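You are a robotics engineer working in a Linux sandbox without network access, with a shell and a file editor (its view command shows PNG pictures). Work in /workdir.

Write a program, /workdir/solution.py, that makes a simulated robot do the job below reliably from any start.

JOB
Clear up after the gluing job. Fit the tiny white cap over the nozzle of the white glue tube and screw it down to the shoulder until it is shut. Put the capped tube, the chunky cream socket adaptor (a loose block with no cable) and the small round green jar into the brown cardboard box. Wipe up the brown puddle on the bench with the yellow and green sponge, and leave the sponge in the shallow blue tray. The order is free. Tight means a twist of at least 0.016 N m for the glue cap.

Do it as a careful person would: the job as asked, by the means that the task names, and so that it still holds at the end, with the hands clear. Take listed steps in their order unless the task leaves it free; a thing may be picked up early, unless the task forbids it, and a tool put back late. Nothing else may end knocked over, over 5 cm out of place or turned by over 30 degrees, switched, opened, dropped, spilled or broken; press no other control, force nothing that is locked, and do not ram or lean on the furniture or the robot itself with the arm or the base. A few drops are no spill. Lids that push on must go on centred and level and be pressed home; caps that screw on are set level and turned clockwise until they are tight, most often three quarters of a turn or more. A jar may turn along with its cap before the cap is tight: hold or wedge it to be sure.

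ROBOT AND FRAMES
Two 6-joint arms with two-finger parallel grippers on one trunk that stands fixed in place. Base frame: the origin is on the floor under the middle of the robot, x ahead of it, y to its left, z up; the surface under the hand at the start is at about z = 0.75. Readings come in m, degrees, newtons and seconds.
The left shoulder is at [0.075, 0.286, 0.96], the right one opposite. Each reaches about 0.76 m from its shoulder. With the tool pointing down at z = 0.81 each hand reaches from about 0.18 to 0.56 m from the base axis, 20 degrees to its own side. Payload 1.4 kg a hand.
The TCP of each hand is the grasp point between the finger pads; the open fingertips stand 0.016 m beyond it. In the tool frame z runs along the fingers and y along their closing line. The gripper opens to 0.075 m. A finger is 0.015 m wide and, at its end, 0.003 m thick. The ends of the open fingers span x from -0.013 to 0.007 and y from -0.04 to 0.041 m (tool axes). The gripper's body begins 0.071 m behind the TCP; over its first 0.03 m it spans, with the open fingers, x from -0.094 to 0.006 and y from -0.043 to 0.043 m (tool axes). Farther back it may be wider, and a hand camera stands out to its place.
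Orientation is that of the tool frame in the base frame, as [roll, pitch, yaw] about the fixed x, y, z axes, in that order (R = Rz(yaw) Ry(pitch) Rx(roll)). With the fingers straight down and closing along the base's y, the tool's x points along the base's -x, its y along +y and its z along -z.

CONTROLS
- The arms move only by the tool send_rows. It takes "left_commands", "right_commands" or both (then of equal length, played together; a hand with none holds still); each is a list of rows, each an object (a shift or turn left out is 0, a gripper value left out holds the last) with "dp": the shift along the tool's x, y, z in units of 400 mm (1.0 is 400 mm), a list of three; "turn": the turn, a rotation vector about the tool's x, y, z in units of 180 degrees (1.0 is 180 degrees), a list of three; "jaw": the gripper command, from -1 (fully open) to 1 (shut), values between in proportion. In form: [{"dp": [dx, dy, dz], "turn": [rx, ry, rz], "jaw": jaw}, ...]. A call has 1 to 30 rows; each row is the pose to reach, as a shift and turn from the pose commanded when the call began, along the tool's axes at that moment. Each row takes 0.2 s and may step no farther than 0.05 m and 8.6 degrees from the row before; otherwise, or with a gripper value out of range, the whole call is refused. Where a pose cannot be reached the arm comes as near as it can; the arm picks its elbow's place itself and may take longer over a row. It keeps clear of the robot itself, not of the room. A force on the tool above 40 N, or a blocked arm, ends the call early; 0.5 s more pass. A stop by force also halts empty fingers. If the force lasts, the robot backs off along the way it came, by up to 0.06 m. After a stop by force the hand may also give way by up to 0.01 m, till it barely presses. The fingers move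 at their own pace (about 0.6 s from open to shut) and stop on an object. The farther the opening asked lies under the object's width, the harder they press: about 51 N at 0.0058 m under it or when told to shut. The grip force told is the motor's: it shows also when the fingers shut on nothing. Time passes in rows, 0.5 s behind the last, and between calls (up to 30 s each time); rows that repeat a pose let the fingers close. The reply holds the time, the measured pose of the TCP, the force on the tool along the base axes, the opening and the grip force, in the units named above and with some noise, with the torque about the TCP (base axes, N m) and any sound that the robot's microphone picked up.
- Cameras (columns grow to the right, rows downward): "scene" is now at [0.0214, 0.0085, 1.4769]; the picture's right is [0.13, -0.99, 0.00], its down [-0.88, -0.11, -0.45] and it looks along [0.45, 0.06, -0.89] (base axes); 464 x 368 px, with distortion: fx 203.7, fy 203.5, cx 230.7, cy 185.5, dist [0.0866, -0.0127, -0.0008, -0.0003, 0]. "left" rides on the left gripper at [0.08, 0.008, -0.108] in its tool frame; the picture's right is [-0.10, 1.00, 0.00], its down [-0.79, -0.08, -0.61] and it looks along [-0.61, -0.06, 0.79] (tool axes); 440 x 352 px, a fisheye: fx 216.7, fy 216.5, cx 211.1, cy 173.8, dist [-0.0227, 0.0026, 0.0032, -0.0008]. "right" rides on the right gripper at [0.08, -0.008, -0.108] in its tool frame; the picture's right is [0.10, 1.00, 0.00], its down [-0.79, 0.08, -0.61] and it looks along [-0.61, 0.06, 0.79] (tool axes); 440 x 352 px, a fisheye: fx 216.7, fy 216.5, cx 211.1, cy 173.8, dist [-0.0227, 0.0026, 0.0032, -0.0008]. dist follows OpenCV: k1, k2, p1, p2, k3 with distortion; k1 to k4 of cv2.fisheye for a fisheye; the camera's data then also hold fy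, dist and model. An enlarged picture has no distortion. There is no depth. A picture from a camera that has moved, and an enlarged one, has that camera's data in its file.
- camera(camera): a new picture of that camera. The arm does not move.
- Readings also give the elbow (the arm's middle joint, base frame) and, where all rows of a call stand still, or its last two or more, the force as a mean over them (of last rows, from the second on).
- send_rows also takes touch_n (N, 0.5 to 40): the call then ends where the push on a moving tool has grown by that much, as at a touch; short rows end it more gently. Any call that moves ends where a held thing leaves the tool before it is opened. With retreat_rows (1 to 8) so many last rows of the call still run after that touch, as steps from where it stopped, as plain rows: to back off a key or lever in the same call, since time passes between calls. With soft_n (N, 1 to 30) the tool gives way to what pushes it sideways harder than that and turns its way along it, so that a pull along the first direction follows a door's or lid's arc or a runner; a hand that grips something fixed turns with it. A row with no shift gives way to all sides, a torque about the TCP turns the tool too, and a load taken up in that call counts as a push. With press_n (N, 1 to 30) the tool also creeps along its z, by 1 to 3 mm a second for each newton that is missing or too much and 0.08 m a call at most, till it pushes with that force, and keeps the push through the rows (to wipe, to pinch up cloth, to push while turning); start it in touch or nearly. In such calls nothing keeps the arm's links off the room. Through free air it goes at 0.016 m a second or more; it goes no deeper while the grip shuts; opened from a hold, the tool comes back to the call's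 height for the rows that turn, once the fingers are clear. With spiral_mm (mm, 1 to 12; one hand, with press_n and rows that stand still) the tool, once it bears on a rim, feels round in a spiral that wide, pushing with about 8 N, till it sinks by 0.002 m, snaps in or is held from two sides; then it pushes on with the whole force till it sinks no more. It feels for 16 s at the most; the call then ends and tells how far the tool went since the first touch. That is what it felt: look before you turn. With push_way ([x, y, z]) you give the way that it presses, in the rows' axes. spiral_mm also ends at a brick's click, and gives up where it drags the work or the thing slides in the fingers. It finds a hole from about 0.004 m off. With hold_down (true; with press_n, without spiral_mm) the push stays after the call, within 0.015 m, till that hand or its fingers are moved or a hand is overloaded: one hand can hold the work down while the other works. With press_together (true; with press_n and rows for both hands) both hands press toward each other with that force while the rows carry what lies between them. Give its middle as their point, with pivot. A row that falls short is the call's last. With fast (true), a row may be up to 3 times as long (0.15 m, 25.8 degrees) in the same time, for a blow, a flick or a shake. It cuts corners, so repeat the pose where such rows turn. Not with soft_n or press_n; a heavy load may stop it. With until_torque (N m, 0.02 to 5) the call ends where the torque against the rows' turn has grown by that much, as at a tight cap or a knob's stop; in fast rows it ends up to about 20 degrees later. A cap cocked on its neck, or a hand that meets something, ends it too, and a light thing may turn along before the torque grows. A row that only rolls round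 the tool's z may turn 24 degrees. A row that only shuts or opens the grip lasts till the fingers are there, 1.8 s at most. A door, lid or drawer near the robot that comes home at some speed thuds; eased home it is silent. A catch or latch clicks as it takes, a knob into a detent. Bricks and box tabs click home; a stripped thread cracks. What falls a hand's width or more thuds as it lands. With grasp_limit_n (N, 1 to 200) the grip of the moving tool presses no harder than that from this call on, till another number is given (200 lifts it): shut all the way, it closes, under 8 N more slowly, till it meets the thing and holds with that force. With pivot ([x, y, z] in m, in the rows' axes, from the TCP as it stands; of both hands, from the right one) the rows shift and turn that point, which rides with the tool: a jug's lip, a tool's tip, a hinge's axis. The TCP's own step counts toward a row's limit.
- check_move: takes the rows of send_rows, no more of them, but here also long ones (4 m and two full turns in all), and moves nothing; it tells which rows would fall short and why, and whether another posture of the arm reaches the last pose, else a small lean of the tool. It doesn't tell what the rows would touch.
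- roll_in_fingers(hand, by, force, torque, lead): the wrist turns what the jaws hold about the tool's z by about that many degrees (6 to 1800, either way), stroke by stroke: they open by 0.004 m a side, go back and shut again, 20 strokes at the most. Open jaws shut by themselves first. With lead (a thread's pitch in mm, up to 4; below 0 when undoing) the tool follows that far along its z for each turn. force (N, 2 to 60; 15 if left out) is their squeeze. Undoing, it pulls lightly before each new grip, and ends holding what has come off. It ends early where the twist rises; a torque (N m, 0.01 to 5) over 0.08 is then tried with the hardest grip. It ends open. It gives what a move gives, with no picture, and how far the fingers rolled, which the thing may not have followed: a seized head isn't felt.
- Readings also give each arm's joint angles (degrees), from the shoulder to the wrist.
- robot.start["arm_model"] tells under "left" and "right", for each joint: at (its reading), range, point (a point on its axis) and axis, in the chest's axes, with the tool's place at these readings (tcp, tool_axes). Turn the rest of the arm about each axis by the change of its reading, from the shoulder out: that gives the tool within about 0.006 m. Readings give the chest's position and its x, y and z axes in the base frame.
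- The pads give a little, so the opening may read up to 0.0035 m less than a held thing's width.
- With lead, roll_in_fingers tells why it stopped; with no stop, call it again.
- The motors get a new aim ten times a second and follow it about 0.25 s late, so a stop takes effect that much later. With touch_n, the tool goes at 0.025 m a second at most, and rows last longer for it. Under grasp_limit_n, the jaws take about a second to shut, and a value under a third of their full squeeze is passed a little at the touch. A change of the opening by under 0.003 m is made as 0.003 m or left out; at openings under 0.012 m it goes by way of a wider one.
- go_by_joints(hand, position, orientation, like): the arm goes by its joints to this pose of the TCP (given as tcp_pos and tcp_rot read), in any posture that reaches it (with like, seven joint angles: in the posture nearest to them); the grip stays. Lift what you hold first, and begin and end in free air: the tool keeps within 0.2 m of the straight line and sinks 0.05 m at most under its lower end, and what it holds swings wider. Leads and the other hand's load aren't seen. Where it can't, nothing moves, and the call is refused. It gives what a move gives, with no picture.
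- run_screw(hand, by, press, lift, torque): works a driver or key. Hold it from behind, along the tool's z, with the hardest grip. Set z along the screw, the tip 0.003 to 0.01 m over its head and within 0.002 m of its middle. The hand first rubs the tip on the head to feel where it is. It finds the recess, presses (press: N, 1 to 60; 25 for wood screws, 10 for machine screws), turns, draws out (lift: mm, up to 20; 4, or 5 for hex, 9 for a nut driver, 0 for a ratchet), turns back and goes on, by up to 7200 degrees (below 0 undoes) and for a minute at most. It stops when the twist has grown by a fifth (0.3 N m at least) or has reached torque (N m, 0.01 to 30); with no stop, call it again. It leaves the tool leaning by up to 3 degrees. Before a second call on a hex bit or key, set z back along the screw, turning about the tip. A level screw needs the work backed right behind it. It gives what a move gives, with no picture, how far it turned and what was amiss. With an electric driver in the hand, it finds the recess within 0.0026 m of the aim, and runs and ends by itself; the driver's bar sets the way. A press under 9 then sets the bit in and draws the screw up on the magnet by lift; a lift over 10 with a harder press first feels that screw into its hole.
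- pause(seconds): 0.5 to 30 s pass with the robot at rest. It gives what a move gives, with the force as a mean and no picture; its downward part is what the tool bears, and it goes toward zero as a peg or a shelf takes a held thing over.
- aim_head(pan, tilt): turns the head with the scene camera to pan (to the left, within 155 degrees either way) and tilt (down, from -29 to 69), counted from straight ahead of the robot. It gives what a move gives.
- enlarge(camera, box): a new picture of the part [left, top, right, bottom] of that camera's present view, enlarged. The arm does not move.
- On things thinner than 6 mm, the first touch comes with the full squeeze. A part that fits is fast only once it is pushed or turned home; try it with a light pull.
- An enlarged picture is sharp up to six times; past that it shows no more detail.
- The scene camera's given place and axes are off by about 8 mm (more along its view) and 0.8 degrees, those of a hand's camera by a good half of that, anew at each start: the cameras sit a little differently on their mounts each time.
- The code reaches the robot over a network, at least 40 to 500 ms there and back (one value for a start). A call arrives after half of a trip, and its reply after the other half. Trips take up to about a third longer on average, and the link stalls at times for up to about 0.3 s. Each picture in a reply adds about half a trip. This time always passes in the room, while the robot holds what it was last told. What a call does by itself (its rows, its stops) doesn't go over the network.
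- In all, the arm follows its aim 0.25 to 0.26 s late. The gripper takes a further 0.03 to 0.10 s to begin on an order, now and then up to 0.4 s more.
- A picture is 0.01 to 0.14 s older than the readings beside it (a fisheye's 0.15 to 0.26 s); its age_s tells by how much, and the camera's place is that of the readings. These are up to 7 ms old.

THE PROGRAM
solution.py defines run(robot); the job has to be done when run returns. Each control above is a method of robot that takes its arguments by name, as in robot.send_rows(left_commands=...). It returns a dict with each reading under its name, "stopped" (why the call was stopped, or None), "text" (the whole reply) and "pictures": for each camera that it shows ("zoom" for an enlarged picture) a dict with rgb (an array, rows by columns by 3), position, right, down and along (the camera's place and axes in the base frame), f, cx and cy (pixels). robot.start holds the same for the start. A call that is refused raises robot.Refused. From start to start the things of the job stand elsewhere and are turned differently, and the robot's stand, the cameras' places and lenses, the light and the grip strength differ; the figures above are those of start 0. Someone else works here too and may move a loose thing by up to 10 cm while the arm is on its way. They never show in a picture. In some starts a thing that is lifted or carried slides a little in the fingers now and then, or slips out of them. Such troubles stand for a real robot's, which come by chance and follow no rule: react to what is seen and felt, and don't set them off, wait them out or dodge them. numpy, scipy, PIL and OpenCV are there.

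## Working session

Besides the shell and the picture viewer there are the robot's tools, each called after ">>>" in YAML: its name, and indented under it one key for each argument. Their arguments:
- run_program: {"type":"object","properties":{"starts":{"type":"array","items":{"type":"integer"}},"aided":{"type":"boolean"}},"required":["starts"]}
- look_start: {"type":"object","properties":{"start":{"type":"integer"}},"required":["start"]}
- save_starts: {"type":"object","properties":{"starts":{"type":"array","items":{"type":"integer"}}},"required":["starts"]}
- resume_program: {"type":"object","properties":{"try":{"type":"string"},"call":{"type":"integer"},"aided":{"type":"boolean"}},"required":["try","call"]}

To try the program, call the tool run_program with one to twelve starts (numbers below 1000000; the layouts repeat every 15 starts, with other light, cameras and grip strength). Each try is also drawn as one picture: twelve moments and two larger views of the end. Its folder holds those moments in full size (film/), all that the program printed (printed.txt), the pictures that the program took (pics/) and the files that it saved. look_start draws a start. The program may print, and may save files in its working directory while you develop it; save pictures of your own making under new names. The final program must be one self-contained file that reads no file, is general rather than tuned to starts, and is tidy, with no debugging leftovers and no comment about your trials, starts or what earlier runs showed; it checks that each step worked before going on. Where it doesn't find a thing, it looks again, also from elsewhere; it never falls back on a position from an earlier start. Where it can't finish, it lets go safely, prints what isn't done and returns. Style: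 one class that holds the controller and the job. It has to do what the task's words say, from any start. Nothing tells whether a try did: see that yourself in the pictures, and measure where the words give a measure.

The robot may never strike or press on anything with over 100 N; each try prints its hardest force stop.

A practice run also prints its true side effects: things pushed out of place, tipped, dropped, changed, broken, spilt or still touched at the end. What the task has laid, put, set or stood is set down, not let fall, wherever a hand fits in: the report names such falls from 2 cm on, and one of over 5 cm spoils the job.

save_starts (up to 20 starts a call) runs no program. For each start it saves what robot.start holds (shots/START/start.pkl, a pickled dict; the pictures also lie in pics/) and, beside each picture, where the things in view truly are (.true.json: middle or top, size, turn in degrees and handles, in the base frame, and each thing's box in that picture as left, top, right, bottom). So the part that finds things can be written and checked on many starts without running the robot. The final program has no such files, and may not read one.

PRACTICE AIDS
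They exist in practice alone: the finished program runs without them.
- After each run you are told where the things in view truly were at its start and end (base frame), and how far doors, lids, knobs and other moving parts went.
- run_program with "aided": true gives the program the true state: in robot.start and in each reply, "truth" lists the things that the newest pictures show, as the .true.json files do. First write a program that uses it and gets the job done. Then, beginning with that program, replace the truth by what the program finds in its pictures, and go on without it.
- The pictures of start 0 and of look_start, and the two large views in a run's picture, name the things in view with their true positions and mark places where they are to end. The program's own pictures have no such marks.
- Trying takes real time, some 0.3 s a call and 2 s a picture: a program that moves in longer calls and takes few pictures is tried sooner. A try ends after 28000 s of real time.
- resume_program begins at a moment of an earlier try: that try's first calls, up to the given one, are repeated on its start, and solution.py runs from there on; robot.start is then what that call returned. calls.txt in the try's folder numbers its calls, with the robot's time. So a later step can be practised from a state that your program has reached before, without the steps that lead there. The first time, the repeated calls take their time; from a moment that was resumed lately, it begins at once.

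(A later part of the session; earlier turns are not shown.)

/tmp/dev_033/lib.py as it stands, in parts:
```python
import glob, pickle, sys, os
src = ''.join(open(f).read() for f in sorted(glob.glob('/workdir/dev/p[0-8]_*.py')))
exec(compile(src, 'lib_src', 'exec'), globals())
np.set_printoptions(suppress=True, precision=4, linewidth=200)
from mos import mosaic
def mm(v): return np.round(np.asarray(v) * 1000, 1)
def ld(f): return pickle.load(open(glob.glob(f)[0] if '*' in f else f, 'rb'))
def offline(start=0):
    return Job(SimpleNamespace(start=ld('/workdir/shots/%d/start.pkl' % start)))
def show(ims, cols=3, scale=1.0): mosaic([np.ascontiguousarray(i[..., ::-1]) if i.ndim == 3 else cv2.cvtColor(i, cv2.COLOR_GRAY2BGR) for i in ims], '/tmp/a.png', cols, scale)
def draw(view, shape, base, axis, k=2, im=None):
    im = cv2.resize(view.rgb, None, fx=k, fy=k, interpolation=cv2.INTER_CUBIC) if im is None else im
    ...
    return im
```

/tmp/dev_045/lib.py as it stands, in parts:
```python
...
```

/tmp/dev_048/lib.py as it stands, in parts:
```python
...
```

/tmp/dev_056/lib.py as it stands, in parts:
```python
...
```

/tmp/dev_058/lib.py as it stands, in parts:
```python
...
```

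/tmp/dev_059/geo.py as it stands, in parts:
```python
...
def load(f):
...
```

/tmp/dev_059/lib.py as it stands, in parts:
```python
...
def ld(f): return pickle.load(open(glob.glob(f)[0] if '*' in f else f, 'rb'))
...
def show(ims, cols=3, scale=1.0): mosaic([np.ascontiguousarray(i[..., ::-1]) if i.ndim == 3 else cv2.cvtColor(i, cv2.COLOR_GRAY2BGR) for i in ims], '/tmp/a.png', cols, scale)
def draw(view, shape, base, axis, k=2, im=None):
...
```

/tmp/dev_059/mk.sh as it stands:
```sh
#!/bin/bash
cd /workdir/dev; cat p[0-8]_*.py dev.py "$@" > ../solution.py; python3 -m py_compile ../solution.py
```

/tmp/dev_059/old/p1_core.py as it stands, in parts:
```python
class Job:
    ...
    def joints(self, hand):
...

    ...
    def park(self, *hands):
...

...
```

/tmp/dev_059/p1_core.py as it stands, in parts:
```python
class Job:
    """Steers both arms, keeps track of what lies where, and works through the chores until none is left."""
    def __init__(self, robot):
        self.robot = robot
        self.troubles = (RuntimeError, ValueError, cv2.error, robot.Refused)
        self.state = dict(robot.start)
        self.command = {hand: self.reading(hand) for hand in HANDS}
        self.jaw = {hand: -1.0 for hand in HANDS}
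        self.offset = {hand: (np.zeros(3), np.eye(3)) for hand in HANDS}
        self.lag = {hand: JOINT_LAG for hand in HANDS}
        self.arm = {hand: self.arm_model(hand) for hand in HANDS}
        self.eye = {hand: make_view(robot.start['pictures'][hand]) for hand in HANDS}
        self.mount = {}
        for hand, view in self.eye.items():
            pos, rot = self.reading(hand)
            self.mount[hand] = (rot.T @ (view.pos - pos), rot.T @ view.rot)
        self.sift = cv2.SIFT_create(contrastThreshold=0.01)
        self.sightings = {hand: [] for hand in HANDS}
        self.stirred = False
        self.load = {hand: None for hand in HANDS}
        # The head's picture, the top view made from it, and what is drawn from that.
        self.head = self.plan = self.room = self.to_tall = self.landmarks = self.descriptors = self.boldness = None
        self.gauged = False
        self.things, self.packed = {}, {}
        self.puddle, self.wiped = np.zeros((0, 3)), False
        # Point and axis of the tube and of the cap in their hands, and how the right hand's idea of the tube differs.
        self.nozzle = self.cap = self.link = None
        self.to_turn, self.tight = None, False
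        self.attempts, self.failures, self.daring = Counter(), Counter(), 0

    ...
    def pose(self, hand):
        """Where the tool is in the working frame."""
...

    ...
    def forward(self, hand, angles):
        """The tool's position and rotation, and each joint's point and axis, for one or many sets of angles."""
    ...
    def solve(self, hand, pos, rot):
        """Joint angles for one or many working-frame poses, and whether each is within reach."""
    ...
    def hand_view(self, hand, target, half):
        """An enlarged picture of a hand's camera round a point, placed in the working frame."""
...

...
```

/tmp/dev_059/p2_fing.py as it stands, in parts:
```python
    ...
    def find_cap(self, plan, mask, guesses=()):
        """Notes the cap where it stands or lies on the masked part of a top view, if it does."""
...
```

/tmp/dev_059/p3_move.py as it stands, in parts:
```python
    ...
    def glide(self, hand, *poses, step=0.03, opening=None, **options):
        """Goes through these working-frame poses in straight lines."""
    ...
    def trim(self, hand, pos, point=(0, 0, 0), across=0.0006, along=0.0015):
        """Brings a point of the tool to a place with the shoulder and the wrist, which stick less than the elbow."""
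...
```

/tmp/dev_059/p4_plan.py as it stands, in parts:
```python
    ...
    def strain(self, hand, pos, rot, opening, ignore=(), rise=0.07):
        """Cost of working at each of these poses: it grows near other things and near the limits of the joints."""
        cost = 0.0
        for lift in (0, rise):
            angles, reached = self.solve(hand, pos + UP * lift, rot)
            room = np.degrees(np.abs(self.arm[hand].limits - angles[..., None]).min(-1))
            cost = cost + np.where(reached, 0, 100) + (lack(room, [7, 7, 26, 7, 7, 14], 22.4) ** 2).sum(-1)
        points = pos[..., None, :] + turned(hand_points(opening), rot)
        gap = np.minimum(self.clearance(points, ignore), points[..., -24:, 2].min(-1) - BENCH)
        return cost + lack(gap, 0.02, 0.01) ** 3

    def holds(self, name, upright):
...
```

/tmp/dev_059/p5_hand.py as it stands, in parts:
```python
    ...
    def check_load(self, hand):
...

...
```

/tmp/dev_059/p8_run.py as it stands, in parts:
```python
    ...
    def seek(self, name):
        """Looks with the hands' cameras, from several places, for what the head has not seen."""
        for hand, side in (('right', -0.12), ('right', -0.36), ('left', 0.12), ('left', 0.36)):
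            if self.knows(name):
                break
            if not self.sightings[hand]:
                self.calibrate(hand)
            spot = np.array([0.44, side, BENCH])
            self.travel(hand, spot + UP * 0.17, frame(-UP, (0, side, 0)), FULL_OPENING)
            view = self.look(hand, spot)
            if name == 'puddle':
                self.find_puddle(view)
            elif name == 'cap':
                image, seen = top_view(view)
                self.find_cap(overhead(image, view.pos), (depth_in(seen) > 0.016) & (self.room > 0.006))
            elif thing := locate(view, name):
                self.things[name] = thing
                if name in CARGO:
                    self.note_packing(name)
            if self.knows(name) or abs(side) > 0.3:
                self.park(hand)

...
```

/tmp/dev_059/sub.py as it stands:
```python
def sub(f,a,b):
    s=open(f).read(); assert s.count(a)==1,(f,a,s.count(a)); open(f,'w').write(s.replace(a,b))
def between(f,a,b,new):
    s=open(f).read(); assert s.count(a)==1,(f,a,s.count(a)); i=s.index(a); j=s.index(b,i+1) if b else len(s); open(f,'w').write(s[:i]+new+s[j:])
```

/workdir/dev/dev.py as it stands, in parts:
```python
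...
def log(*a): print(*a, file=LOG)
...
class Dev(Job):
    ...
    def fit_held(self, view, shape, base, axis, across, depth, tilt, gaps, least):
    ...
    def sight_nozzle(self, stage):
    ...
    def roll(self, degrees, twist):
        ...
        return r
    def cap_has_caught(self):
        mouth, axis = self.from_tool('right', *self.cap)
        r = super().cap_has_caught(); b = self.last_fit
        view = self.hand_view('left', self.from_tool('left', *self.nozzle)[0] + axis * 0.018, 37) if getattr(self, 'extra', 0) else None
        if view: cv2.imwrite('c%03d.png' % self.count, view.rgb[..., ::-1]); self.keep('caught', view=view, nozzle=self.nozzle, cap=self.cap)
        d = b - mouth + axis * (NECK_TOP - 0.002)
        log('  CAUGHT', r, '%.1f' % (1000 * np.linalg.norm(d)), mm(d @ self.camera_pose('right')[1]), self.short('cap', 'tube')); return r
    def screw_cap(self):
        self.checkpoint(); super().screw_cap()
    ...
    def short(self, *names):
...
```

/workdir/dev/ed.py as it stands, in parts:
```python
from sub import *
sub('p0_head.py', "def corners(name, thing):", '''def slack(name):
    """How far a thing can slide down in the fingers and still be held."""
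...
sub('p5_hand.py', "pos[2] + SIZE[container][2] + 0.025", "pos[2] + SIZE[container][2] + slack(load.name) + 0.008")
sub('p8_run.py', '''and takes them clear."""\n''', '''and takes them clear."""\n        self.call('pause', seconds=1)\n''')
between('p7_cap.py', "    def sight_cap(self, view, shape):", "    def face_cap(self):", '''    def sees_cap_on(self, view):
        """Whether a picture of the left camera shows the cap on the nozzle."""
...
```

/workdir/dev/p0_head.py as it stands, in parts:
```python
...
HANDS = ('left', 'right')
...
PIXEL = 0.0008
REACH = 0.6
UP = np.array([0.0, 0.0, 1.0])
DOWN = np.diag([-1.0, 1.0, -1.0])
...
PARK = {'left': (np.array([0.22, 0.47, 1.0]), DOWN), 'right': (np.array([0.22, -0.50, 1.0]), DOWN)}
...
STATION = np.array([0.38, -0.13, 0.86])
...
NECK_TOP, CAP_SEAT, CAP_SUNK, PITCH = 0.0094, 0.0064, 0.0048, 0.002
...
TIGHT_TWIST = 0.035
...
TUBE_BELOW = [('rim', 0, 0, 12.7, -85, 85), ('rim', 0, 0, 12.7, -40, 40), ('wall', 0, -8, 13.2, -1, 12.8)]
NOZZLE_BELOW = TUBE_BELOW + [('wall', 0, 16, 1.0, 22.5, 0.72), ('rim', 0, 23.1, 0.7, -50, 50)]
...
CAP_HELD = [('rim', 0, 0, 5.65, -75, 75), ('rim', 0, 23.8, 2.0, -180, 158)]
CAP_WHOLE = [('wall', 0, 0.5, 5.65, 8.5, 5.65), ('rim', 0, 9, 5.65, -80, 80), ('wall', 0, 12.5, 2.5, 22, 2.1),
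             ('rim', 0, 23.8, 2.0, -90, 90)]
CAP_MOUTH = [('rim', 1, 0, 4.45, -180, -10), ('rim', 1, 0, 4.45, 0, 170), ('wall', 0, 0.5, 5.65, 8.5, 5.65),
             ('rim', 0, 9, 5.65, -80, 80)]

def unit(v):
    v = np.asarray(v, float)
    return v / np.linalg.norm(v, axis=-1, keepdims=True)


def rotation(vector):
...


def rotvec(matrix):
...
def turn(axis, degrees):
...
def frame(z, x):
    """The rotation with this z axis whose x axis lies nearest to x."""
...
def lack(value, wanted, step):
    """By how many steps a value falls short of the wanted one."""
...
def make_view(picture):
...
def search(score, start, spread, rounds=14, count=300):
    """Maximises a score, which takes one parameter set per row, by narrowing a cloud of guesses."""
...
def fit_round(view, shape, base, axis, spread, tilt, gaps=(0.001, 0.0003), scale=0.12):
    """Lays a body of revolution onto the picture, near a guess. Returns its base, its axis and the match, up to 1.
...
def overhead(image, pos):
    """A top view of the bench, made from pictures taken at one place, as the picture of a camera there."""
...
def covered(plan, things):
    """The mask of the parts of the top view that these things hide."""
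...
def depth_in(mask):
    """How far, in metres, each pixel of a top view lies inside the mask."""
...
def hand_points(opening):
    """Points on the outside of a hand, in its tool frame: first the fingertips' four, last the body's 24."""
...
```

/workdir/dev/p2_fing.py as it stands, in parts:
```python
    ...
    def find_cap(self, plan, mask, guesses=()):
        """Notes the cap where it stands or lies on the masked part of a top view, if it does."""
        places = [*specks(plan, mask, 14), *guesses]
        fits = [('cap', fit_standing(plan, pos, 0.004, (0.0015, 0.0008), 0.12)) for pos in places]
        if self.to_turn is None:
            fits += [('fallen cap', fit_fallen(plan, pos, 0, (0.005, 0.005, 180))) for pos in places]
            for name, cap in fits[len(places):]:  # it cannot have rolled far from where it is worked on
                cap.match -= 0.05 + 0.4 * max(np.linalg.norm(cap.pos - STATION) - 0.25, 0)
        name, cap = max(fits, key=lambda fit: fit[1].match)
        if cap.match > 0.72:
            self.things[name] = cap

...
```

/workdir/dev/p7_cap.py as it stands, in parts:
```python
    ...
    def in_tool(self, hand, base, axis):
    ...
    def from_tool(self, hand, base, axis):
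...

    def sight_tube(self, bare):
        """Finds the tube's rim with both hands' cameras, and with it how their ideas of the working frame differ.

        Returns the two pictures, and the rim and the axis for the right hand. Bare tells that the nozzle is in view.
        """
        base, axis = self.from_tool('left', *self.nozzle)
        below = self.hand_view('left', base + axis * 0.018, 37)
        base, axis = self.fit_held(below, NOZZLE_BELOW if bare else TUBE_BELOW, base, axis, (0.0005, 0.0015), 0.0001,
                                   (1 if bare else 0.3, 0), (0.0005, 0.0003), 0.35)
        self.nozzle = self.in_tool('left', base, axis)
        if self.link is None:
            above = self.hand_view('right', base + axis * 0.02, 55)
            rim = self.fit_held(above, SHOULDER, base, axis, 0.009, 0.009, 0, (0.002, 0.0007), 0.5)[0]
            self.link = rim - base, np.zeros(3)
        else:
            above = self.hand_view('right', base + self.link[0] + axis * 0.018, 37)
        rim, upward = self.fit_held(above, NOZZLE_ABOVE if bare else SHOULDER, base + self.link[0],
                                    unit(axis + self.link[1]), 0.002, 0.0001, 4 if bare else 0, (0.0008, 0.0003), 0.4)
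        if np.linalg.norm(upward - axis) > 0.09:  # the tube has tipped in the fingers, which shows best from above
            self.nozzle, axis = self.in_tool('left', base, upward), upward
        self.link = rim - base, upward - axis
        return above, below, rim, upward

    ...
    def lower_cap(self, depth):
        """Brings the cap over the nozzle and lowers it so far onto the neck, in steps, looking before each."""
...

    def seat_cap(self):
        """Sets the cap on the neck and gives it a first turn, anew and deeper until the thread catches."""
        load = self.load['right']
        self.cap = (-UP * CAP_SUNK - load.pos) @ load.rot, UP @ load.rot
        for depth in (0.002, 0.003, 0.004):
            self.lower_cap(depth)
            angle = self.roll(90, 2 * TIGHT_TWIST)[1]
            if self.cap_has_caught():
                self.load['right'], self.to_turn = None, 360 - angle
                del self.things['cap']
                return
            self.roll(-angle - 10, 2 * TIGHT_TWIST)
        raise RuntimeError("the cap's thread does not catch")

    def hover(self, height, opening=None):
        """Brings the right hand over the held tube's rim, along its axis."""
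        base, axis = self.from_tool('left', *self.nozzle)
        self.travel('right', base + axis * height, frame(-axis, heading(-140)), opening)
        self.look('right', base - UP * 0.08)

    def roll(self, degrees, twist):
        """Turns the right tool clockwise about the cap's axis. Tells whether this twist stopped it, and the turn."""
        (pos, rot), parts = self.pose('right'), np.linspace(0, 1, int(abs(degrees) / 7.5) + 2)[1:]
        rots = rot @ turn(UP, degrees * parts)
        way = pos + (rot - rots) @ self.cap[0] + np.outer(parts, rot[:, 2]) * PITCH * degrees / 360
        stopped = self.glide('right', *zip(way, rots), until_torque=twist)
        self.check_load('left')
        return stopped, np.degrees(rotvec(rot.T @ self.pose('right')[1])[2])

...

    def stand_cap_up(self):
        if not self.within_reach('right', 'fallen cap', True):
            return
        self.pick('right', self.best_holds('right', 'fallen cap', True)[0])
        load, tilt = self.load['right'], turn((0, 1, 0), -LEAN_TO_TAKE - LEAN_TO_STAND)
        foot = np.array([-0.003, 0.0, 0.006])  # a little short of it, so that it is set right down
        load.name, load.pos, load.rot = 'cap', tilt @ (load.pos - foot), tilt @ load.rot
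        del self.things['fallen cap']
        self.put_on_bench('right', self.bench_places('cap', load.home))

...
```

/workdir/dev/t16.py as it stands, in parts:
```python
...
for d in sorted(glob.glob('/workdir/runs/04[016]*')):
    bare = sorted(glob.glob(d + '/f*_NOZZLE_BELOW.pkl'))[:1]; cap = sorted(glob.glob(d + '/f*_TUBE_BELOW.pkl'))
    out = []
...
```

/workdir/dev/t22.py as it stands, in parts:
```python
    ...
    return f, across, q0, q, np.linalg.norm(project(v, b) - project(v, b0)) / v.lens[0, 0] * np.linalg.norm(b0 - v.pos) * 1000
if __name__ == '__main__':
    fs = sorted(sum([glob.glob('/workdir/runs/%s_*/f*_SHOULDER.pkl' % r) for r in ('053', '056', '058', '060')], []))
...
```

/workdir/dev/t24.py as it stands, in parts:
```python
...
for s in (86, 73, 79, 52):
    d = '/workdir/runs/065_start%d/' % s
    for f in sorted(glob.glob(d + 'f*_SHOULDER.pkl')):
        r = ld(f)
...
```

View /tmp/a.png

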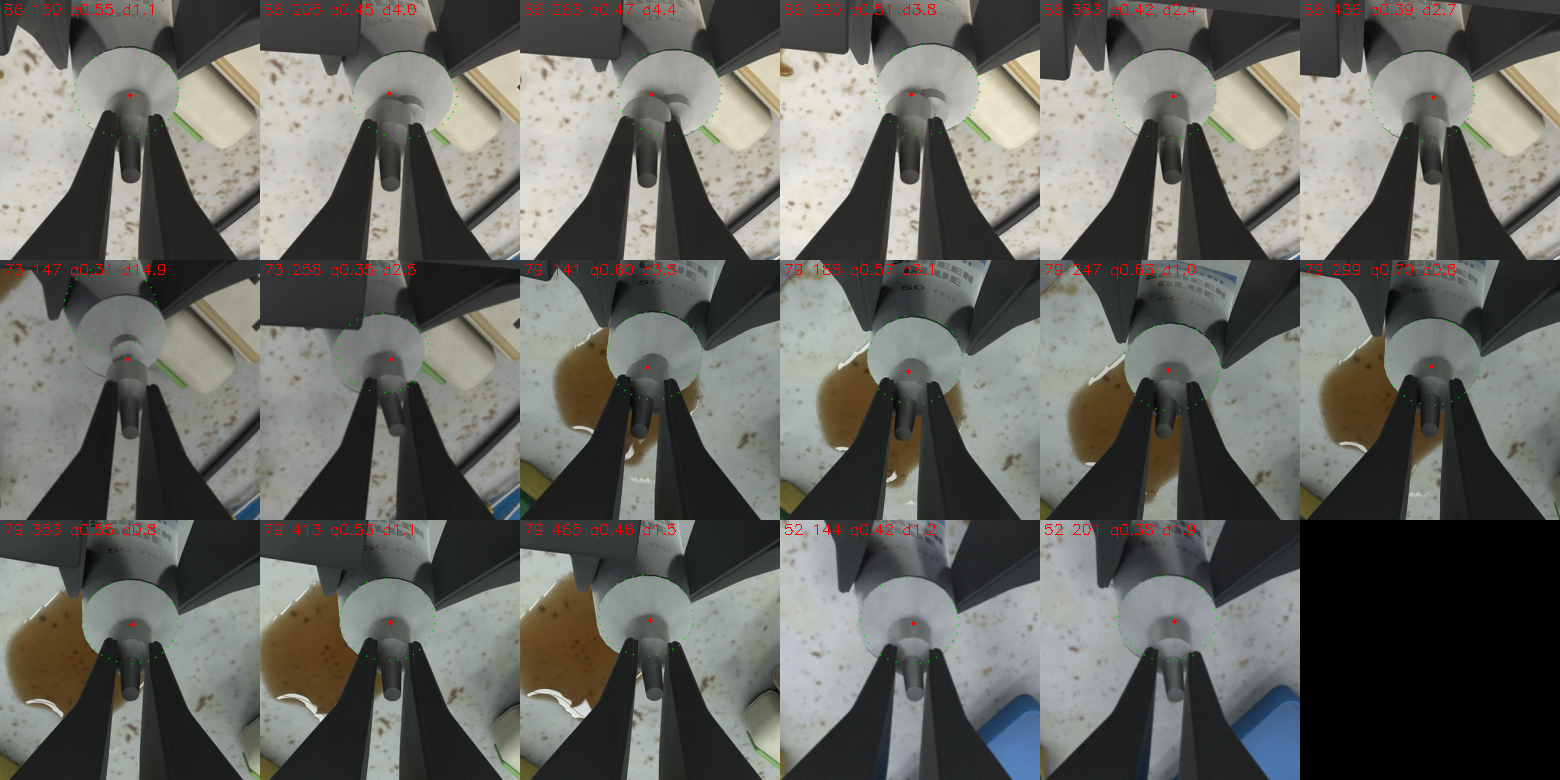

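```bash
cd /workdir/dev; cat > t25.py <<'EOF'
from lib import *
import re, json
COLLAR = CAP_MOUTH[2:]
def measure(view, base, axis, tag, shape=COLLAR):
    guess = base + axis * (NECK_TOP - 0.001)
    spread = frame(axis, view.rot[:, 0]).T * [[0.002], [0.00001], [0.002]]
    b, a, q = fit_round(view, shape, guess, axis, spread, 2, (0.001, 0.0003))
    loc = (b - base) @ frame(axis, view.rot[:, 0])
    im = draw(view, TUBE_BELOW, base, axis, k=1); im = draw(view, shape, b, a, k=1, im=im)
    im = np.uint8(255 * (im / 255.) ** 0.7); im = cv2.resize(im, (260, 260), interpolation=cv2.INTER_AREA)
    text = '%s x%.1f h%.1f q%.2f' % (tag, loc[0] * 1000, (loc[2] - NECK_TOP) * 1000, q)
    cv2.putText(im, text, (3, 14), 0, 0.42, (255, 255, 0), 1); ims.append(im); return text
def tube(view, base, axis):
    spread = (frame(base - view.pos, view.rot[:, 0]) * (0.0005, 0.0015, 0.0001)).T
    return fit_round(view, TUBE_BELOW, base, axis, spread, (0.3, 0), (0.0005, 0.0003))[:2]
if __name__ == '__main__':
  ims = []
  for s in (86, 73, 79, 52):
    d = '/workdir/runs/065_start%d/' % s
    below = sorted(glob.glob(d + 'f*_TUBE_BELOW.pkl')); nums = [int(f[len(d) + 1:][:3]) for f in below]
    six = [l for l in open(d + 'log.txt') if 'STAGE 6' in l]
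    checks = [int(f[len(d) + 1:][:3]) for f in sorted(glob.glob(d + 'f*_SHOULDER.pkl')) if ld(f)['args'][3] == 0.003]
    for k, c in enumerate(checks):
        if k < len(six):
            r = ld(below[max(i for i, n in enumerate(nums) if n < c)])
            print(measure(r['view'], *r['out'][:2], '%d pre' % s), '|', re.search(r'h [-0-9.]+ lat \[[^]]*\]', six[k]).group(), end=' | ')
        for f in glob.glob(d + 'k%03d_caught.pkl' % (c + 1)):
            r = ld(f); pos, rot = r['pose']['left']; base, axis = tube(r['view'], pos + rot @ r['nozzle'][0], rot @ r['nozzle'][1])
            print(measure(r['view'], base, axis, '%d post' % s), end='')
        print()
  for run, k in (('061', 200), ('062', 202)):
    f = '/workdir/runs/%s_start86/pics/%03d_zoom' % (run, k)
    d = json.load(open(f + '.json')); d['rgb'] = cv2.imread(f + '.png')[..., ::-1].copy(); v = make_view(d)
    R = Rotation.from_euler('xyz', [177.3, 74.8, 116.9], degrees=True).as_matrix()
    base, axis = np.array([0.35, -0.1527, 0.8476]) + R @ [-0.027, -0.0003, 0.0012], R @ unit([-0.99, 0, -0.14])
    base, axis, q = fit_round(v, TUBE_BELOW, base, axis, 0.004, 0.3, (0.001, 0.0003))
    print(measure(v, base, axis, run), q)
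  show(ims, 6)
EOF
python3 t25.py
```

```text
86 pre x0.3 h0.0 q0.97 | h 0.4 lat [-0.1  0.   0. ] | 86 post x-0.2 h-1.8 q0.89
86 pre x1.4 h1.6 q0.95 | h 0.6 lat [ 0.9 -0.2 -0.1] | 86 post x-5.4 h3.7 q0.94
86 pre x0.5 h1.5 q0.95 | h 1.2 lat [ 0.5 -0.3 -0.1] | 86 post x-7.6 h3.0 q0.92
86 pre x-0.6 h-0.2 q0.92 | h 0.1 lat [-0.2 -0.7 -0. ] | 86 post x-4.9 h1.0 q0.86
86 pre x0.3 h-0.4 q0.92 | h -2.3 lat [0.3 0.3 0. ] | 86 post x0.4 h-1.7 q0.85
86 pre x0.3 h-0.5 q0.89 | h -1.7 lat [ 0.3 -0.  -0. ] | 
73 pre x-0.6 h1.3 q0.91 | h 0.3 lat [-0.1 -0.3 -0. ] | 

79 pre x-0.6 h1.2 q0.91 | h 1.1 lat [-0.6  0.8  0.1] | 79 post x-0.8 h-0.4 q0.98
79 pre x-0.8 h-1.0 q0.79 | h 0.4 lat [-0.1 -0.8 -0.1] | 79 post x0.3 h-1.6 q0.90
79 pre x0.0 h-1.3 q0.72 | h -1.3 lat [-0.   0.1  0. ] | 79 post x0.6 h-1.2 q0.85
79 pre x0.1 h-1.3 q0.85 | h -2.0 lat [0.5 0.3 0. ] | 79 post x-0.5 h-1.0 q0.89
79 pre x-0.8 h0.4 q0.92 | h -2.2 lat [-0.2  0.3  0. ] | 79 post x-0.3 h-0.6 q0.91
79 pre x-0.5 h0.1 q0.91 | h -1.1 lat [-0.1 -0.4 -0. ] | 79 post x-0.2 h-0.7 q0.90
79 post x-1.0 h-1.4 q0.87
52 pre x-0.5 h0.4 q0.82 | h 0.6 lat [ 0.3 -0.2 -0. ] | 52 post x-0.0 h-3.1 q0.83
52 pre x-0.3 h-2.6 q0.77 | h -1.2 lat [ 0.3 -0.3 -0. ] | 
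061 x-0.6 h-0.3 q0.87 0.8263998704526944
062 x-2.6 h-1.5 q0.88 0.7165244282242229
```

View /tmp/a.png

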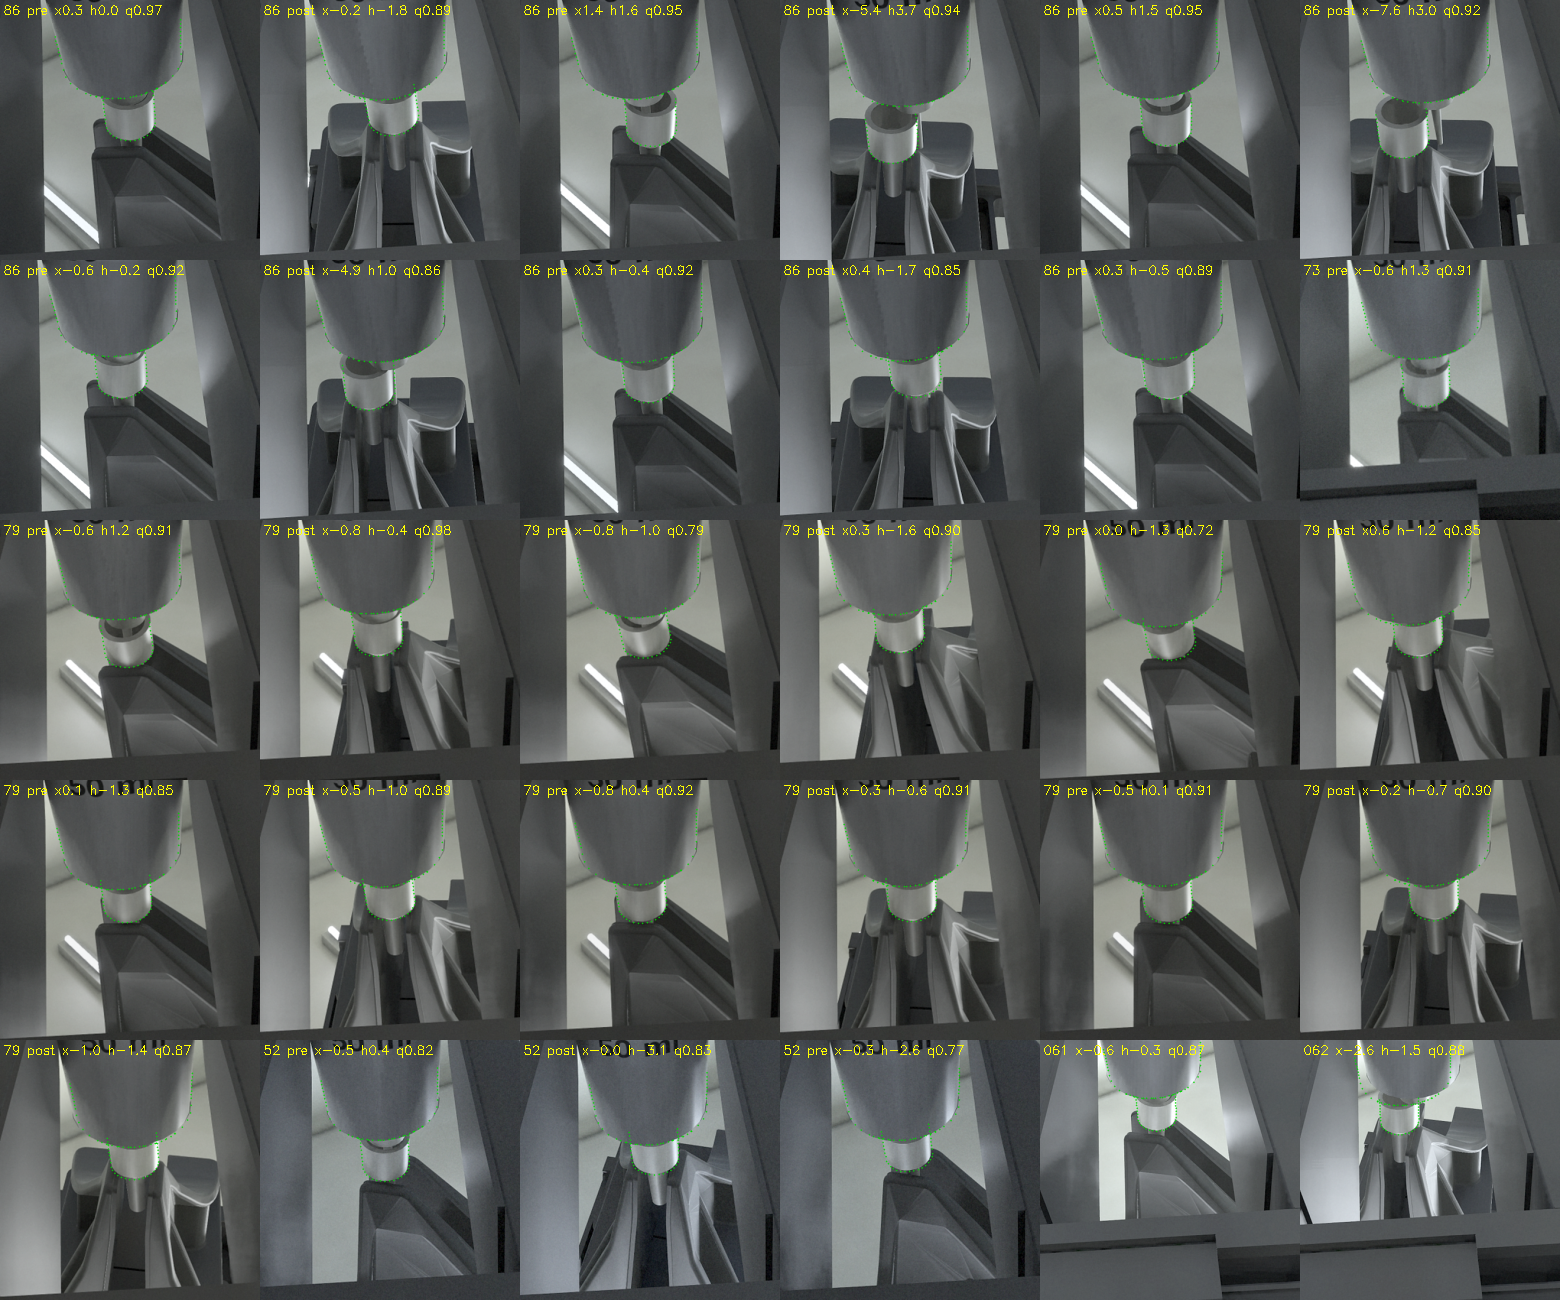

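```bash
cd /workdir/dev; cp /tmp/dev_059/p7_cap.py p7_cap.py; cp /tmp/dev_059/dev.py dev.py; cat > /tmp/ed3.py <<'EOF'
import sys
sys.path.insert(0, '/workdir/dev')
from sub import sub, between
between('p0_head.py', "CAP_MOUTH = [", "\n\ndef unit", '''CAP_COLLAR = [('wall', 0, 0.5, 5.65, 8.5, 5.65), ('rim', 0, 9, 5.65, -80, 80)]
CAP_WHOLE = CAP_COLLAR + [('wall', 0, 12.5, 2.5, 22, 2.1), ('rim', 0, 23.8, 2.0, -90, 90)]
CAP_MOUTH = [('rim', 1, 0, 4.45, -180, -10), ('rim', 1, 0, 4.45, 0, 170)] + CAP_COLLAR
''')
sub('p0_head.py', '''CAP_WHOLE = [('wall', 0, 0.5, 5.65, 8.5, 5.65), ('rim', 0, 9, 5.65, -80, 80), ('wall', 0, 12.5, 2.5, 22, 2.1),
             ('rim', 0, 23.8, 2.0, -90, 90)]
''', '')
sub('p7_cap.py', '''    def sight_tube(self, bare):
''', '''    def sight_rim(self, bare):
        """A picture of the left camera, and the tube's rim and axis in it. Bare tells that the nozzle is in view."""
        base, axis = self.from_tool('left', *self.nozzle)
        view = self.hand_view('left', base + axis * 0.018, 37)
        base, axis = self.fit_held(view, NOZZLE_BELOW if bare else TUBE_BELOW, base, axis, (0.0005, 0.0015), 0.0001,
                                   (1 if bare else 0.3, 0), (0.0005, 0.0003), 0.35)
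        self.nozzle = self.in_tool('left', base, axis)
        return view, base, axis

    def sight_tube(self, bare):
''')
sub('p7_cap.py', '''        Returns the two pictures, and the rim and the axis for the right hand. Bare tells that the nozzle is in view.
        """
        base, axis = self.from_tool('left', *self.nozzle)
        below = self.hand_view('left', base + axis * 0.018, 37)
        base, axis = self.fit_held(below, NOZZLE_BELOW if bare else TUBE_BELOW, base, axis, (0.0005, 0.0015), 0.0001,
                                   (1 if bare else 0.3, 0), (0.0005, 0.0003), 0.35)
        self.nozzle = self.in_tool('left', base, axis)
''', '''        Returns the two pictures, and the rim and the axis for the right hand.
        """
        below, base, axis = self.sight_rim(bare)
''')
between('p7_cap.py', "    def seat_cap(self):", "    def hover(self", '''    def lower_cap(self):
        """Brings the cap over the nozzle and lowers it in steps, looking before each, until it is down on the neck."""
        self.hover(self.cap[0][2] + 0.042)
        self.link = None
        for stage, height in enumerate((0.021, 0.017, 0.009, 0.003, 0.001, -0.0025, -0.003, -0.004)):
            neck, axis, cap_axis = self.sight_nozzle(stage)
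            if stage > 5 and (neck - self.from_tool('right', *self.cap)[0]) @ axis > 0.001:
                break
            if height < 0.002:  # from here on the cap may be on the tube
                self.to_turn = 360
            rot, lean = self.pose('right')[1], np.cross(cap_axis, axis)
            rot = rotation(lean) @ rot if np.linalg.norm(lean) > 0.02 else rot
            self.glide('right', (neck + axis * height - rot @ self.cap[0], rot), step=0.01)
            self.trim('right', neck + axis * height, self.cap[0], 0.0004, 0.0015 if height > 0 else 0.004)
            for hand in HANDS:
                self.check_load(hand)

    def cap_has_caught(self):
        """Whether the cap is still down on the middle of the neck after a turn, which takes a loose one aside."""
        view, base, axis = self.sight_rim(False)
        neck, axes = base + axis * NECK_TOP, frame(axis, view.rot[:, 0])
        mouth = fit_round(view, CAP_COLLAR, neck - axis * 0.001, axis, axes.T * [[0.002], [0.00001], [0.002]], 2)[0]
        aside, _, above = (mouth - neck) @ axes
        return abs(aside) < 0.0022 and above < 0.0015

    def seat_cap(self):
        """Sets the cap on the neck and gives it a first turn, anew until its thread has caught."""
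        load = self.load['right']
        self.cap = (-UP * CAP_SUNK - load.pos) @ load.rot, UP @ load.rot
        for _ in range(3):
            self.lower_cap()
            self.roll(90, 2 * TIGHT_TWIST)
            if self.cap_has_caught():
                self.load['right'] = None
                del self.things['cap']
                return
            self.roll(self.to_turn - 370, 2 * TIGHT_TWIST)
        raise RuntimeError("the cap's thread does not catch")

''')
sub('p7_cap.py', "int(degrees / 7.5)", "int(abs(degrees) / 7.5)")
sub('p7_cap.py', '''    def stand_cap_up(self):
''', '''    def stand_cap_up(self):
        self.tried_places.append(self.things['fallen cap'].pos)
''')
sub('p1_core.py', "        self.to_turn, self.tight = None, False\n", "        self.to_turn, self.tight, self.tried_places = None, False, []\n")
sub('p2_fing.py', '''            for name, cap in fits[len(places):]:  # it cannot have rolled far from where it is worked on
                cap.match -= 0.05 + 0.4 * max(np.linalg.norm(cap.pos - STATION) - 0.25, 0)
''', '''            for name, cap in fits[len(places):]:  # less likely far from the work, or where it was reached for in vain
                misses = sum(np.linalg.norm(cap.pos - place) < 0.012 for place in self.tried_places)
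                cap.match -= 0.05 + 0.4 * max(np.linalg.norm(cap.pos - STATION) - 0.25, 0) + 0.05 * misses
''')
sub('p8_run.py', '''                self.find_cap(overhead(image, view.pos), (depth_in(seen) > 0.016) & (self.room > 0.006))
''', '''                plan = overhead(image, view.pos)
                self.find_cap(plan, (depth_in(seen > covered(plan, self.things)) > 0.012) & (self.room > 0.006))
''')
sub('dev.py', "    def screw_cap(self):", '''    def cap_has_caught(self):
        view, base, axis = self.sight_rim(False)
        neck, axes = base + axis * NECK_TOP, frame(axis, view.rot[:, 0])
        mouth, _, q = fit_round(view, CAP_COLLAR, neck - axis * 0.001, axis, axes.T * [[0.002], [0.00001], [0.002]], 2)
        aside, _, above = (mouth - neck) @ axes
        r = abs(aside) < 0.0022 and above < 0.0015
        log('  CAUGHT', r, 'x%.1f h%.1f q%.2f' % (aside * 1000, above * 1000, q), self.short('cap', 'tube')); return r
    def screw_cap(self):''')
EOF
python3 /tmp/ed3.py; cat > e19.py <<'EOF'
def run(robot):
    job = Job(robot)
    for hand in HANDS: job.park(hand)
    rnd, out = np.random.default_rng(1), []
    for hand, sign in (('right', -1), ('left', 1)):
        job.glide(hand, (np.array([0.36, sign * 0.25, 0.92]), DOWN), step=0.04)
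        n = 0
        while n < 260:
            pos = np.array([rnd.uniform(0.25, 0.36), sign * rnd.uniform(0.0, 0.5), rnd.uniform(0.77, 0.82)])
            rot = turn(UP, rnd.uniform(0, 360)) @ DOWN @ turn((0, 1, 0), rnd.choice([-51, -51, 38, -24, 24, 0]))
            angles, ok = job.solve(hand, pos, rot)
            if not ok: continue
            n += 1
            first = job.angles(hand)
            way, rots = job.forward(hand, first + (angles - first) * np.linspace(0, 1, 12)[1:, None])[:2]
            origin, axes = job.command[hand]
            rows = [dict(dp=(axes.T @ (p - origin) / 0.4).tolist(), turn=(rotvec(axes.T @ r) / np.pi).tolist()) for p, r in zip(way, rots)]
            try: text = robot.check_move(**{hand + '_commands': rows})['text']
            except robot.Refused as e: text = 'REFUSED %s' % e
            out.append((hand, pos, rot, angles, text))
        job.glide(hand, PARK[hand], step=0.04)
    pickle.dump((out, job.arm), open('probe.pkl', 'wb'))
EOF
./mk.sh e19.py
```

```text
(no output)
```

>>> run_program:
  starts: [86]
  aided: true

```text
start 86: the program ran to its end; ended at 84 s after 528 calls; force stops 0; side effects: sponge was laid on the spill, not wiped over it; picture: runs/066_start86/film.png
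truly, at the start (base frame, m): screen glue tube middle [0.45, -0.059, 0.796], turned 89.0 degrees; box for repaired phones middle [0.386, 0.237, 0.78], turned -121.0 degrees; cream socket adaptor middle [0.45, -0.064, 0.769], turned 90.0 degrees; flux jar middle [0.47, 0.07, 0.762], turned 90.0 degrees; sponge middle [0.289, -0.311, 0.766]; parts tray top [0.429, -0.399, 0.751], turned 58.0 degrees; green flux lid middle [0.47, 0.07, 0.771], turned 90.0 degrees; hot air station plug middle [0.56, 0.2, 0.783], turned 90.0 degrees; hot air station flex middle [0.563, -0.032, 0.757]; grey phone battery middle [0.595, 0.05, 0.753], turned 172.0 degrees; parts tray middle [0.429, -0.399, 0.759], turned 60.0 degrees; charging hub plug middle [0.56, 0.297, 0.783], turned 90.0 degrees; yellow screwdriver middle [0.563, -0.178, 0.756], turned 87.0 degrees; hot air heat knob middle [0.519, -0.402, 0.808], turned to -0.0 degrees (shut -120.0, open 120.0)
truly, at the end (base frame, m): screen glue tube middle [0.45, -0.059, 0.796], turned 89.0 degrees; box for repaired phones middle [0.386, 0.237, 0.78], turned -121.0 degrees; cream socket adaptor middle [0.45, -0.064, 0.769], turned 90.0 degrees; flux jar middle [0.47, 0.07, 0.762], turned 90.0 degrees; sponge middle [0.289, -0.311, 0.766]; parts tray top [0.429, -0.399, 0.751], turned 58.0 degrees; parts tray middle [0.429, -0.399, 0.759], turned 60.0 degrees; hot air heat knob middle [0.519, -0.402, 0.808], turned to -0.0 degrees (shut -120.0, open 120.0); soldering station plug middle [0.56, 0.491, 0.783], turned 90.0 degrees; black phone charger middle [0.56, 0.394, 0.792], turned 90.0 degrees; hot air station middle [0.595, -0.416, 0.817], turned -90.0 degrees; charging hub plug middle [0.56, 0.297, 0.783], turned 90.0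 degrees
truly, parts that move: hot air heat knob turns from -120 (shut) to 120 (open) degrees: -0 at the start, -0 to -0 on the way, -0 at the end
```

```bash
cd /workdir/dev; cat > t26.py <<'EOF'
from lib import *
import re
out, arm = ld('/workdir/runs/066_start86/probe.pkl')
print(Counter(re.sub(r'[-0-9.]+', '#', o[4])[:150] for o in out).most_common(8))
rows = []
for hand, pos, rot, angles, text in out:
    P = pos + hand_points(0.03) @ rot.T
    col = np.array([0.075, 0.286 * np.sign(pos[1] + 1e-9)])
    d = np.hypot(P[:, 0] - 0.075, np.abs(P[:, 1]) - 0.286)
    last = re.search(r'row 11: [^;)]*', text)
    rows.append((hand, bool(last and 'body' in last.group()), d.min(), P[:, 0].min(), d.argmin(), P[d.argmin()], np.degrees(angles), pos, rot[:, 2], last.group()[:50] if last else ''))
bad = [r for r in rows if r[1]]; good = [r for r in rows if not r[9]]
print(len(bad), len(good), Counter(r[9] for r in rows))
for r in sorted(bad, key=lambda r: -r[2])[:25]: print(r[0][0], 'd %.3f x %.3f' % r[2:4], r[4], r[5].round(2), r[6].round(0), r[7].round(2), r[8].round(2))
print('good')
for r in sorted(good, key=lambda r: r[2])[:10]: print(r[0][0], 'd %.3f x %.3f' % r[2:4], r[4], r[5].round(2), r[6].round(0), r[7].round(2), r[8].round(2))
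print(np.degrees(arm['right'].limits))
EOF
python3 t26.py
```

```text
[('every row is in reach', 480), ("left hand would fall short: row # (row #: the arm would meet the robot's body; short by # m and # degrees; no clear posture reaches the last pose from", 17), ("right hand would fall short: row # (row #: the arm would meet the robot's body; short by # m and # degrees; no clear posture reaches the last pose fro", 9), ("right hand would fall short: row #, #, # (row #: the arm would meet the robot's body; short by # m and # degrees; no clear posture reaches the last po", 4), ("right hand would fall short: row #, # (row #: the arm would meet the robot's body; short by # m and # degrees; no clear posture reaches the last pose ", 3), ("right hand would fall short: row #, #, #, # (row #: the arm would meet the robot's body; short by # m and # degrees; no clear posture reaches the last", 2), ("left hand would fall short: row #, #, #, # (row #: the arm would meet the robot's body; short by # m and # degrees; no clear posture reaches the last ", 2), ("left hand would fall short: row #, #, # (row #: the arm would meet the robot's body; short by # m and # degrees; no clear posture reaches the last pos", 2)]
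26 494 Counter({'': 494, "row 11: the arm would meet the robot's body": 26})
l d 0.243 x 0.142 51 [ 0.17 -0.06  0.94] [ 71.  39. 108.  47. 125. -66.] [0.28 0.05 0.81] [ 0.48  0.39 -0.79]
l d 0.235 x 0.149 34 [0.19 0.08 0.87] [ 59.  21. 125.  34.  90. -90.] [0.25 0.07 0.8 ] [ 0.  0. -1.]
l d 0.234 x 0.151 49 [0.16 0.07 0.81] [ 60.  20. 137. -13. 128.  39.] [0.31 0.02 0.81] [ 0.77 -0.11 -0.63]
l d 0.233 x 0.139 40 [0.22 0.1  0.88] [ 66.  27. 119.  42. 113. -69.] [0.27 0.08 0.82] [ 0.3   0.28 -0.91]
r d 0.233 x 0.137 44 [ 0.2  -0.09  0.84] [ 67.  37. 115.  40. 111. -57.] [ 0.25 -0.08  0.78] [ 0.24 -0.32 -0.91]
r d 0.227 x 0.139 29 [ 0.25 -0.14  0.91] [ 54.  26. 125.  35. 113. 104.] [ 0.25 -0.08  0.77] [ 0.27 -0.3  -0.91]
l d 0.225 x 0.149 48 [ 0.17 -0.08  0.79] [ 66.  37. 109.  31. 141.  86.] [0.31 0.   0.79] [ 0.72  0.29 -0.63]
l d 0.220 x 0.154 39 [0.22 0.12 0.92] [ 58.  24. 124.  45. 140. 106.] [0.29 0.12 0.81] [ 0.57  0.52 -0.63]
l d 0.209 x 0.150 34 [0.2  0.12 0.86] [ 61.  20. 131.  32. 114. -82.] [0.28 0.12 0.82] [ 0.33  0.24 -0.91]
l d 0.205 x 0.150 45 [0.21 0.13 0.85] [ 55.  20. 143.  -3. 138.  64.] [0.31 0.12 0.78] [ 0.74  0.24 -0.63]
r d 0.198 x 0.150 44 [ 0.22 -0.15  0.88] [ 64.  30. 125.  42. 124. -61.] [ 0.28 -0.15  0.82] [ 0.4  -0.47 -0.79]
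l d 0.166 x 0.155 49 [0.15 0.14 0.85] [ 33.  12. 143.  11. 110.  55.] [0.29 0.18 0.78] [ 0.37  0.17 -0.91]
l d 0.154 x 0.134 45 [0.19 0.19 0.88] [ 37.   9. 147.  18. 113.  73.] [0.26 0.18 0.78] [ 0.32  0.25 -0.91]
r d 0.144 x 0.147 49 [ 0.16 -0.4   0.78] [-44.  17. 164. -50.  71. -16.] [ 0.31 -0.48  0.78] [ 0.74 -0.25 -0.63]
l d 0.134 x 0.143 49 [0.16 0.18 0.8 ] [ 48.  12. 161. -41. 109.  16.] [0.3  0.1  0.79] [ 0.72 -0.3  -0.63]
l d 0.133 x 0.127 41 [0.19 0.35 0.88] [-24.   1. 156.  10.  70. -57.] [0.26 0.36 0.78] [ 0.33 -0.24 -0.91]
r d 0.131 x 0.150 28 [ 0.17 -0.38  0.81] [-45.  12. 157.  12.  52.  88.] [ 0.28 -0.33  0.81] [ 0.42  0.45 -0.79]
l d 0.124 x 0.145 48 [0.14 0.39 0.78] [-34.  11. 169. -40.  55. -34.] [0.31 0.38 0.78] [ 0.76 -0.17 -0.63]
r d 0.122 x 0.150 33 [ 0.15 -0.19  0.84] [  45.   14.  156.    5.  114. -101.] [ 0.28 -0.23  0.78] [ 0.33 -0.23 -0.91]
r d 0.121 x 0.155 48 [ 0.16 -0.38  0.85] [-36.  11. 149.  -4.  94.   8.] [ 0.27 -0.46  0.77] [ 0.29 -0.29 -0.91]
l d 0.107 x 0.148 48 [0.15 0.36 0.81] [-20.  -6. 171. -23.  54. -37.] [0.3  0.31 0.81] [ 0.67 -0.39 -0.63]
r d 0.095 x 0.151 49 [ 0.15 -0.34  0.81] [-24.  -3. 173. -38.  70. -17.] [ 0.31 -0.36  0.8 ] [ 0.78  0.04 -0.63]
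l d 0.083 x 0.150 33 [0.15 0.32 0.83] [-17.   8. 169.  -5.  53. 103.] [0.25 0.22 0.8 ] [ 0.28 -0.55 -0.79]
l d 0.073 x 0.146 33 [0.15 0.31 0.82] [-10.  15. 173. -21.  54. 112.] [0.25 0.2  0.79] [ 0.28 -0.55 -0.79]
l d 0.071 x 0.146 48 [0.15 0.28 0.84] [ 17.   5. 157.  -5.  83. -16.] [0.28 0.23 0.77] [ 0.34 -0.23 -0.91]
good
r d 0.072 x 0.112 48 [ 0.11 -0.22  0.87] [ 21.  -8. 159.  10. 105.  36.] [ 0.26 -0.24  0.8 ] [ 0.39 -0.12 -0.91]
r d 0.073 x 0.118 49 [ 0.14 -0.31  0.88] [-28.  -9. 156.   9.  91.   2.] [ 0.25 -0.4   0.81] [ 0.35 -0.21 -0.91]
l d 0.073 x 0.147 49 [0.15 0.27 0.88] [-16. -10. 157.  14. 104.  35.] [0.25 0.37 0.81] [ 0.24  0.33 -0.91]
r d 0.084 x 0.144 49 [ 0.14 -0.33  0.85] [ 11.  -2. 160.   3.  76. -34.] [ 0.26 -0.24  0.78] [ 0.27  0.3  -0.91]
r d 0.092 x 0.163 48 [ 0.16 -0.27  0.89] [ 16.  -2. 148.  10.  95.  12.] [ 0.31 -0.24  0.82] [ 0.41  0.02 -0.91]
l d 0.094 x 0.127 45 [0.16 0.25 0.86] [ 37.   1. 163.   9. 141.  82.] [0.25 0.28 0.79] [ 0.53  0.57 -0.63]
r d 0.101 x 0.173 48 [ 0.17 -0.31  0.78] [-13.  14. 171. -50. 116.  23.] [ 0.3  -0.41  0.78] [ 0.53 -0.57 -0.63]
l d 0.102 x 0.158 48 [0.16 0.23 0.82] [ 31.  -5. 168. -34.  81.  -8.] [0.29 0.14 0.82] [ 0.57 -0.53 -0.63]
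r d 0.102 x 0.158 48 [ 0.17 -0.27  0.81] [ 25.   1. 170. -42.  95.   4.] [ 0.32 -0.19  0.81] [ 0.73  0.26 -0.63]
r d 0.102 x 0.167 48 [ 0.17 -0.33  0.8 ] [-13.   2. 171. -43. 103.  11.] [ 0.32 -0.39  0.8 ] [ 0.67 -0.39 -0.63]
[[-146.5  171.5]
 [ -86.5  116.5]
 [  30.   173.5]
 [ -86.5   86.5]
 [   3.5  176.5]
 [-116.5  116.5]]
```

```bash
cd /workdir/dev; cat > /tmp/ed4.py <<'EOF'
import sys
sys.path.insert(0, '/workdir/dev')
from sub import sub, between
sub('p0_head.py', "REACH = 0.6\n", "BODY_FRONT, REACH = 0.17, 0.6\n")
sub('p4_plan.py', '''"""Cost of working at each of these poses: it grows near other things and near the limits of the joints."""''', '''"""Cost of working at each of these poses: it grows near other things, the body and the joints' limits."""''')
sub('p4_plan.py', "        return cost + lack(gap, 0.02, 0.01) ** 3\n", "        return cost + lack(gap, 0.02, 0.01) ** 3 + lack(points[..., 0].min(-1), BODY_FRONT, 0.006) ** 2\n")
EOF
python3 /tmp/ed4.py; cat e16.py; cat > e20.py <<'EOF'
class Exp(Dev):
    tries = 0
    def chores(self):
        return [c for c in super().chores() if 'tube' in c.wording]
    def lower_cap(self):
        self.tries += 1; log('TRIAL', self.tries)
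        super().lower_cap()
    def sight_nozzle(self, stage):
        neck, axis, cap_axis = super().sight_nozzle(stage)
        return neck + (axis * 0.0035 if stage >= 5 and self.tries == 1 else 0), axis, cap_axis
def run(robot):
    Exp(robot).run()
EOF
./mk.sh e20.py
```

```text
MAX_SETBACKS = 10
class Drop(Dev):
    def glide(self, hand, *poses, **o):
        load = self.load[hand]
        if load and len(poses) > 3 and o.get('step') == 0.04:
            key = load.name + ('+' if load.name == 'tube' and self.tight else '-' if load.name == 'tube' and hand == 'left' else '')
            if key in self.drops:
                self.drops.remove(key); n = self.rnd.integers(2, len(poses) + 1)
                super().glide(hand, *poses[:n], **o)
                log('SEEK DROP', key, np.int32(mm(self.pose(hand)[0])))
                self.grip(hand, 0.075); self.call('pause', seconds=1); self.grip(hand, 0)
                raise RuntimeError('forced drop')
        return super().glide(hand, *poses, **o)
def run(robot):
    job = Drop(robot); job.rnd = np.random.default_rng(int(job.state['right_tcp_pos'][0] * 1e4))
    job.drops = list(job.rnd.choice(['sponge', 'tube-', 'tube+', 'adaptor', 'jar'], 3, replace=False))
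    job.run()
```

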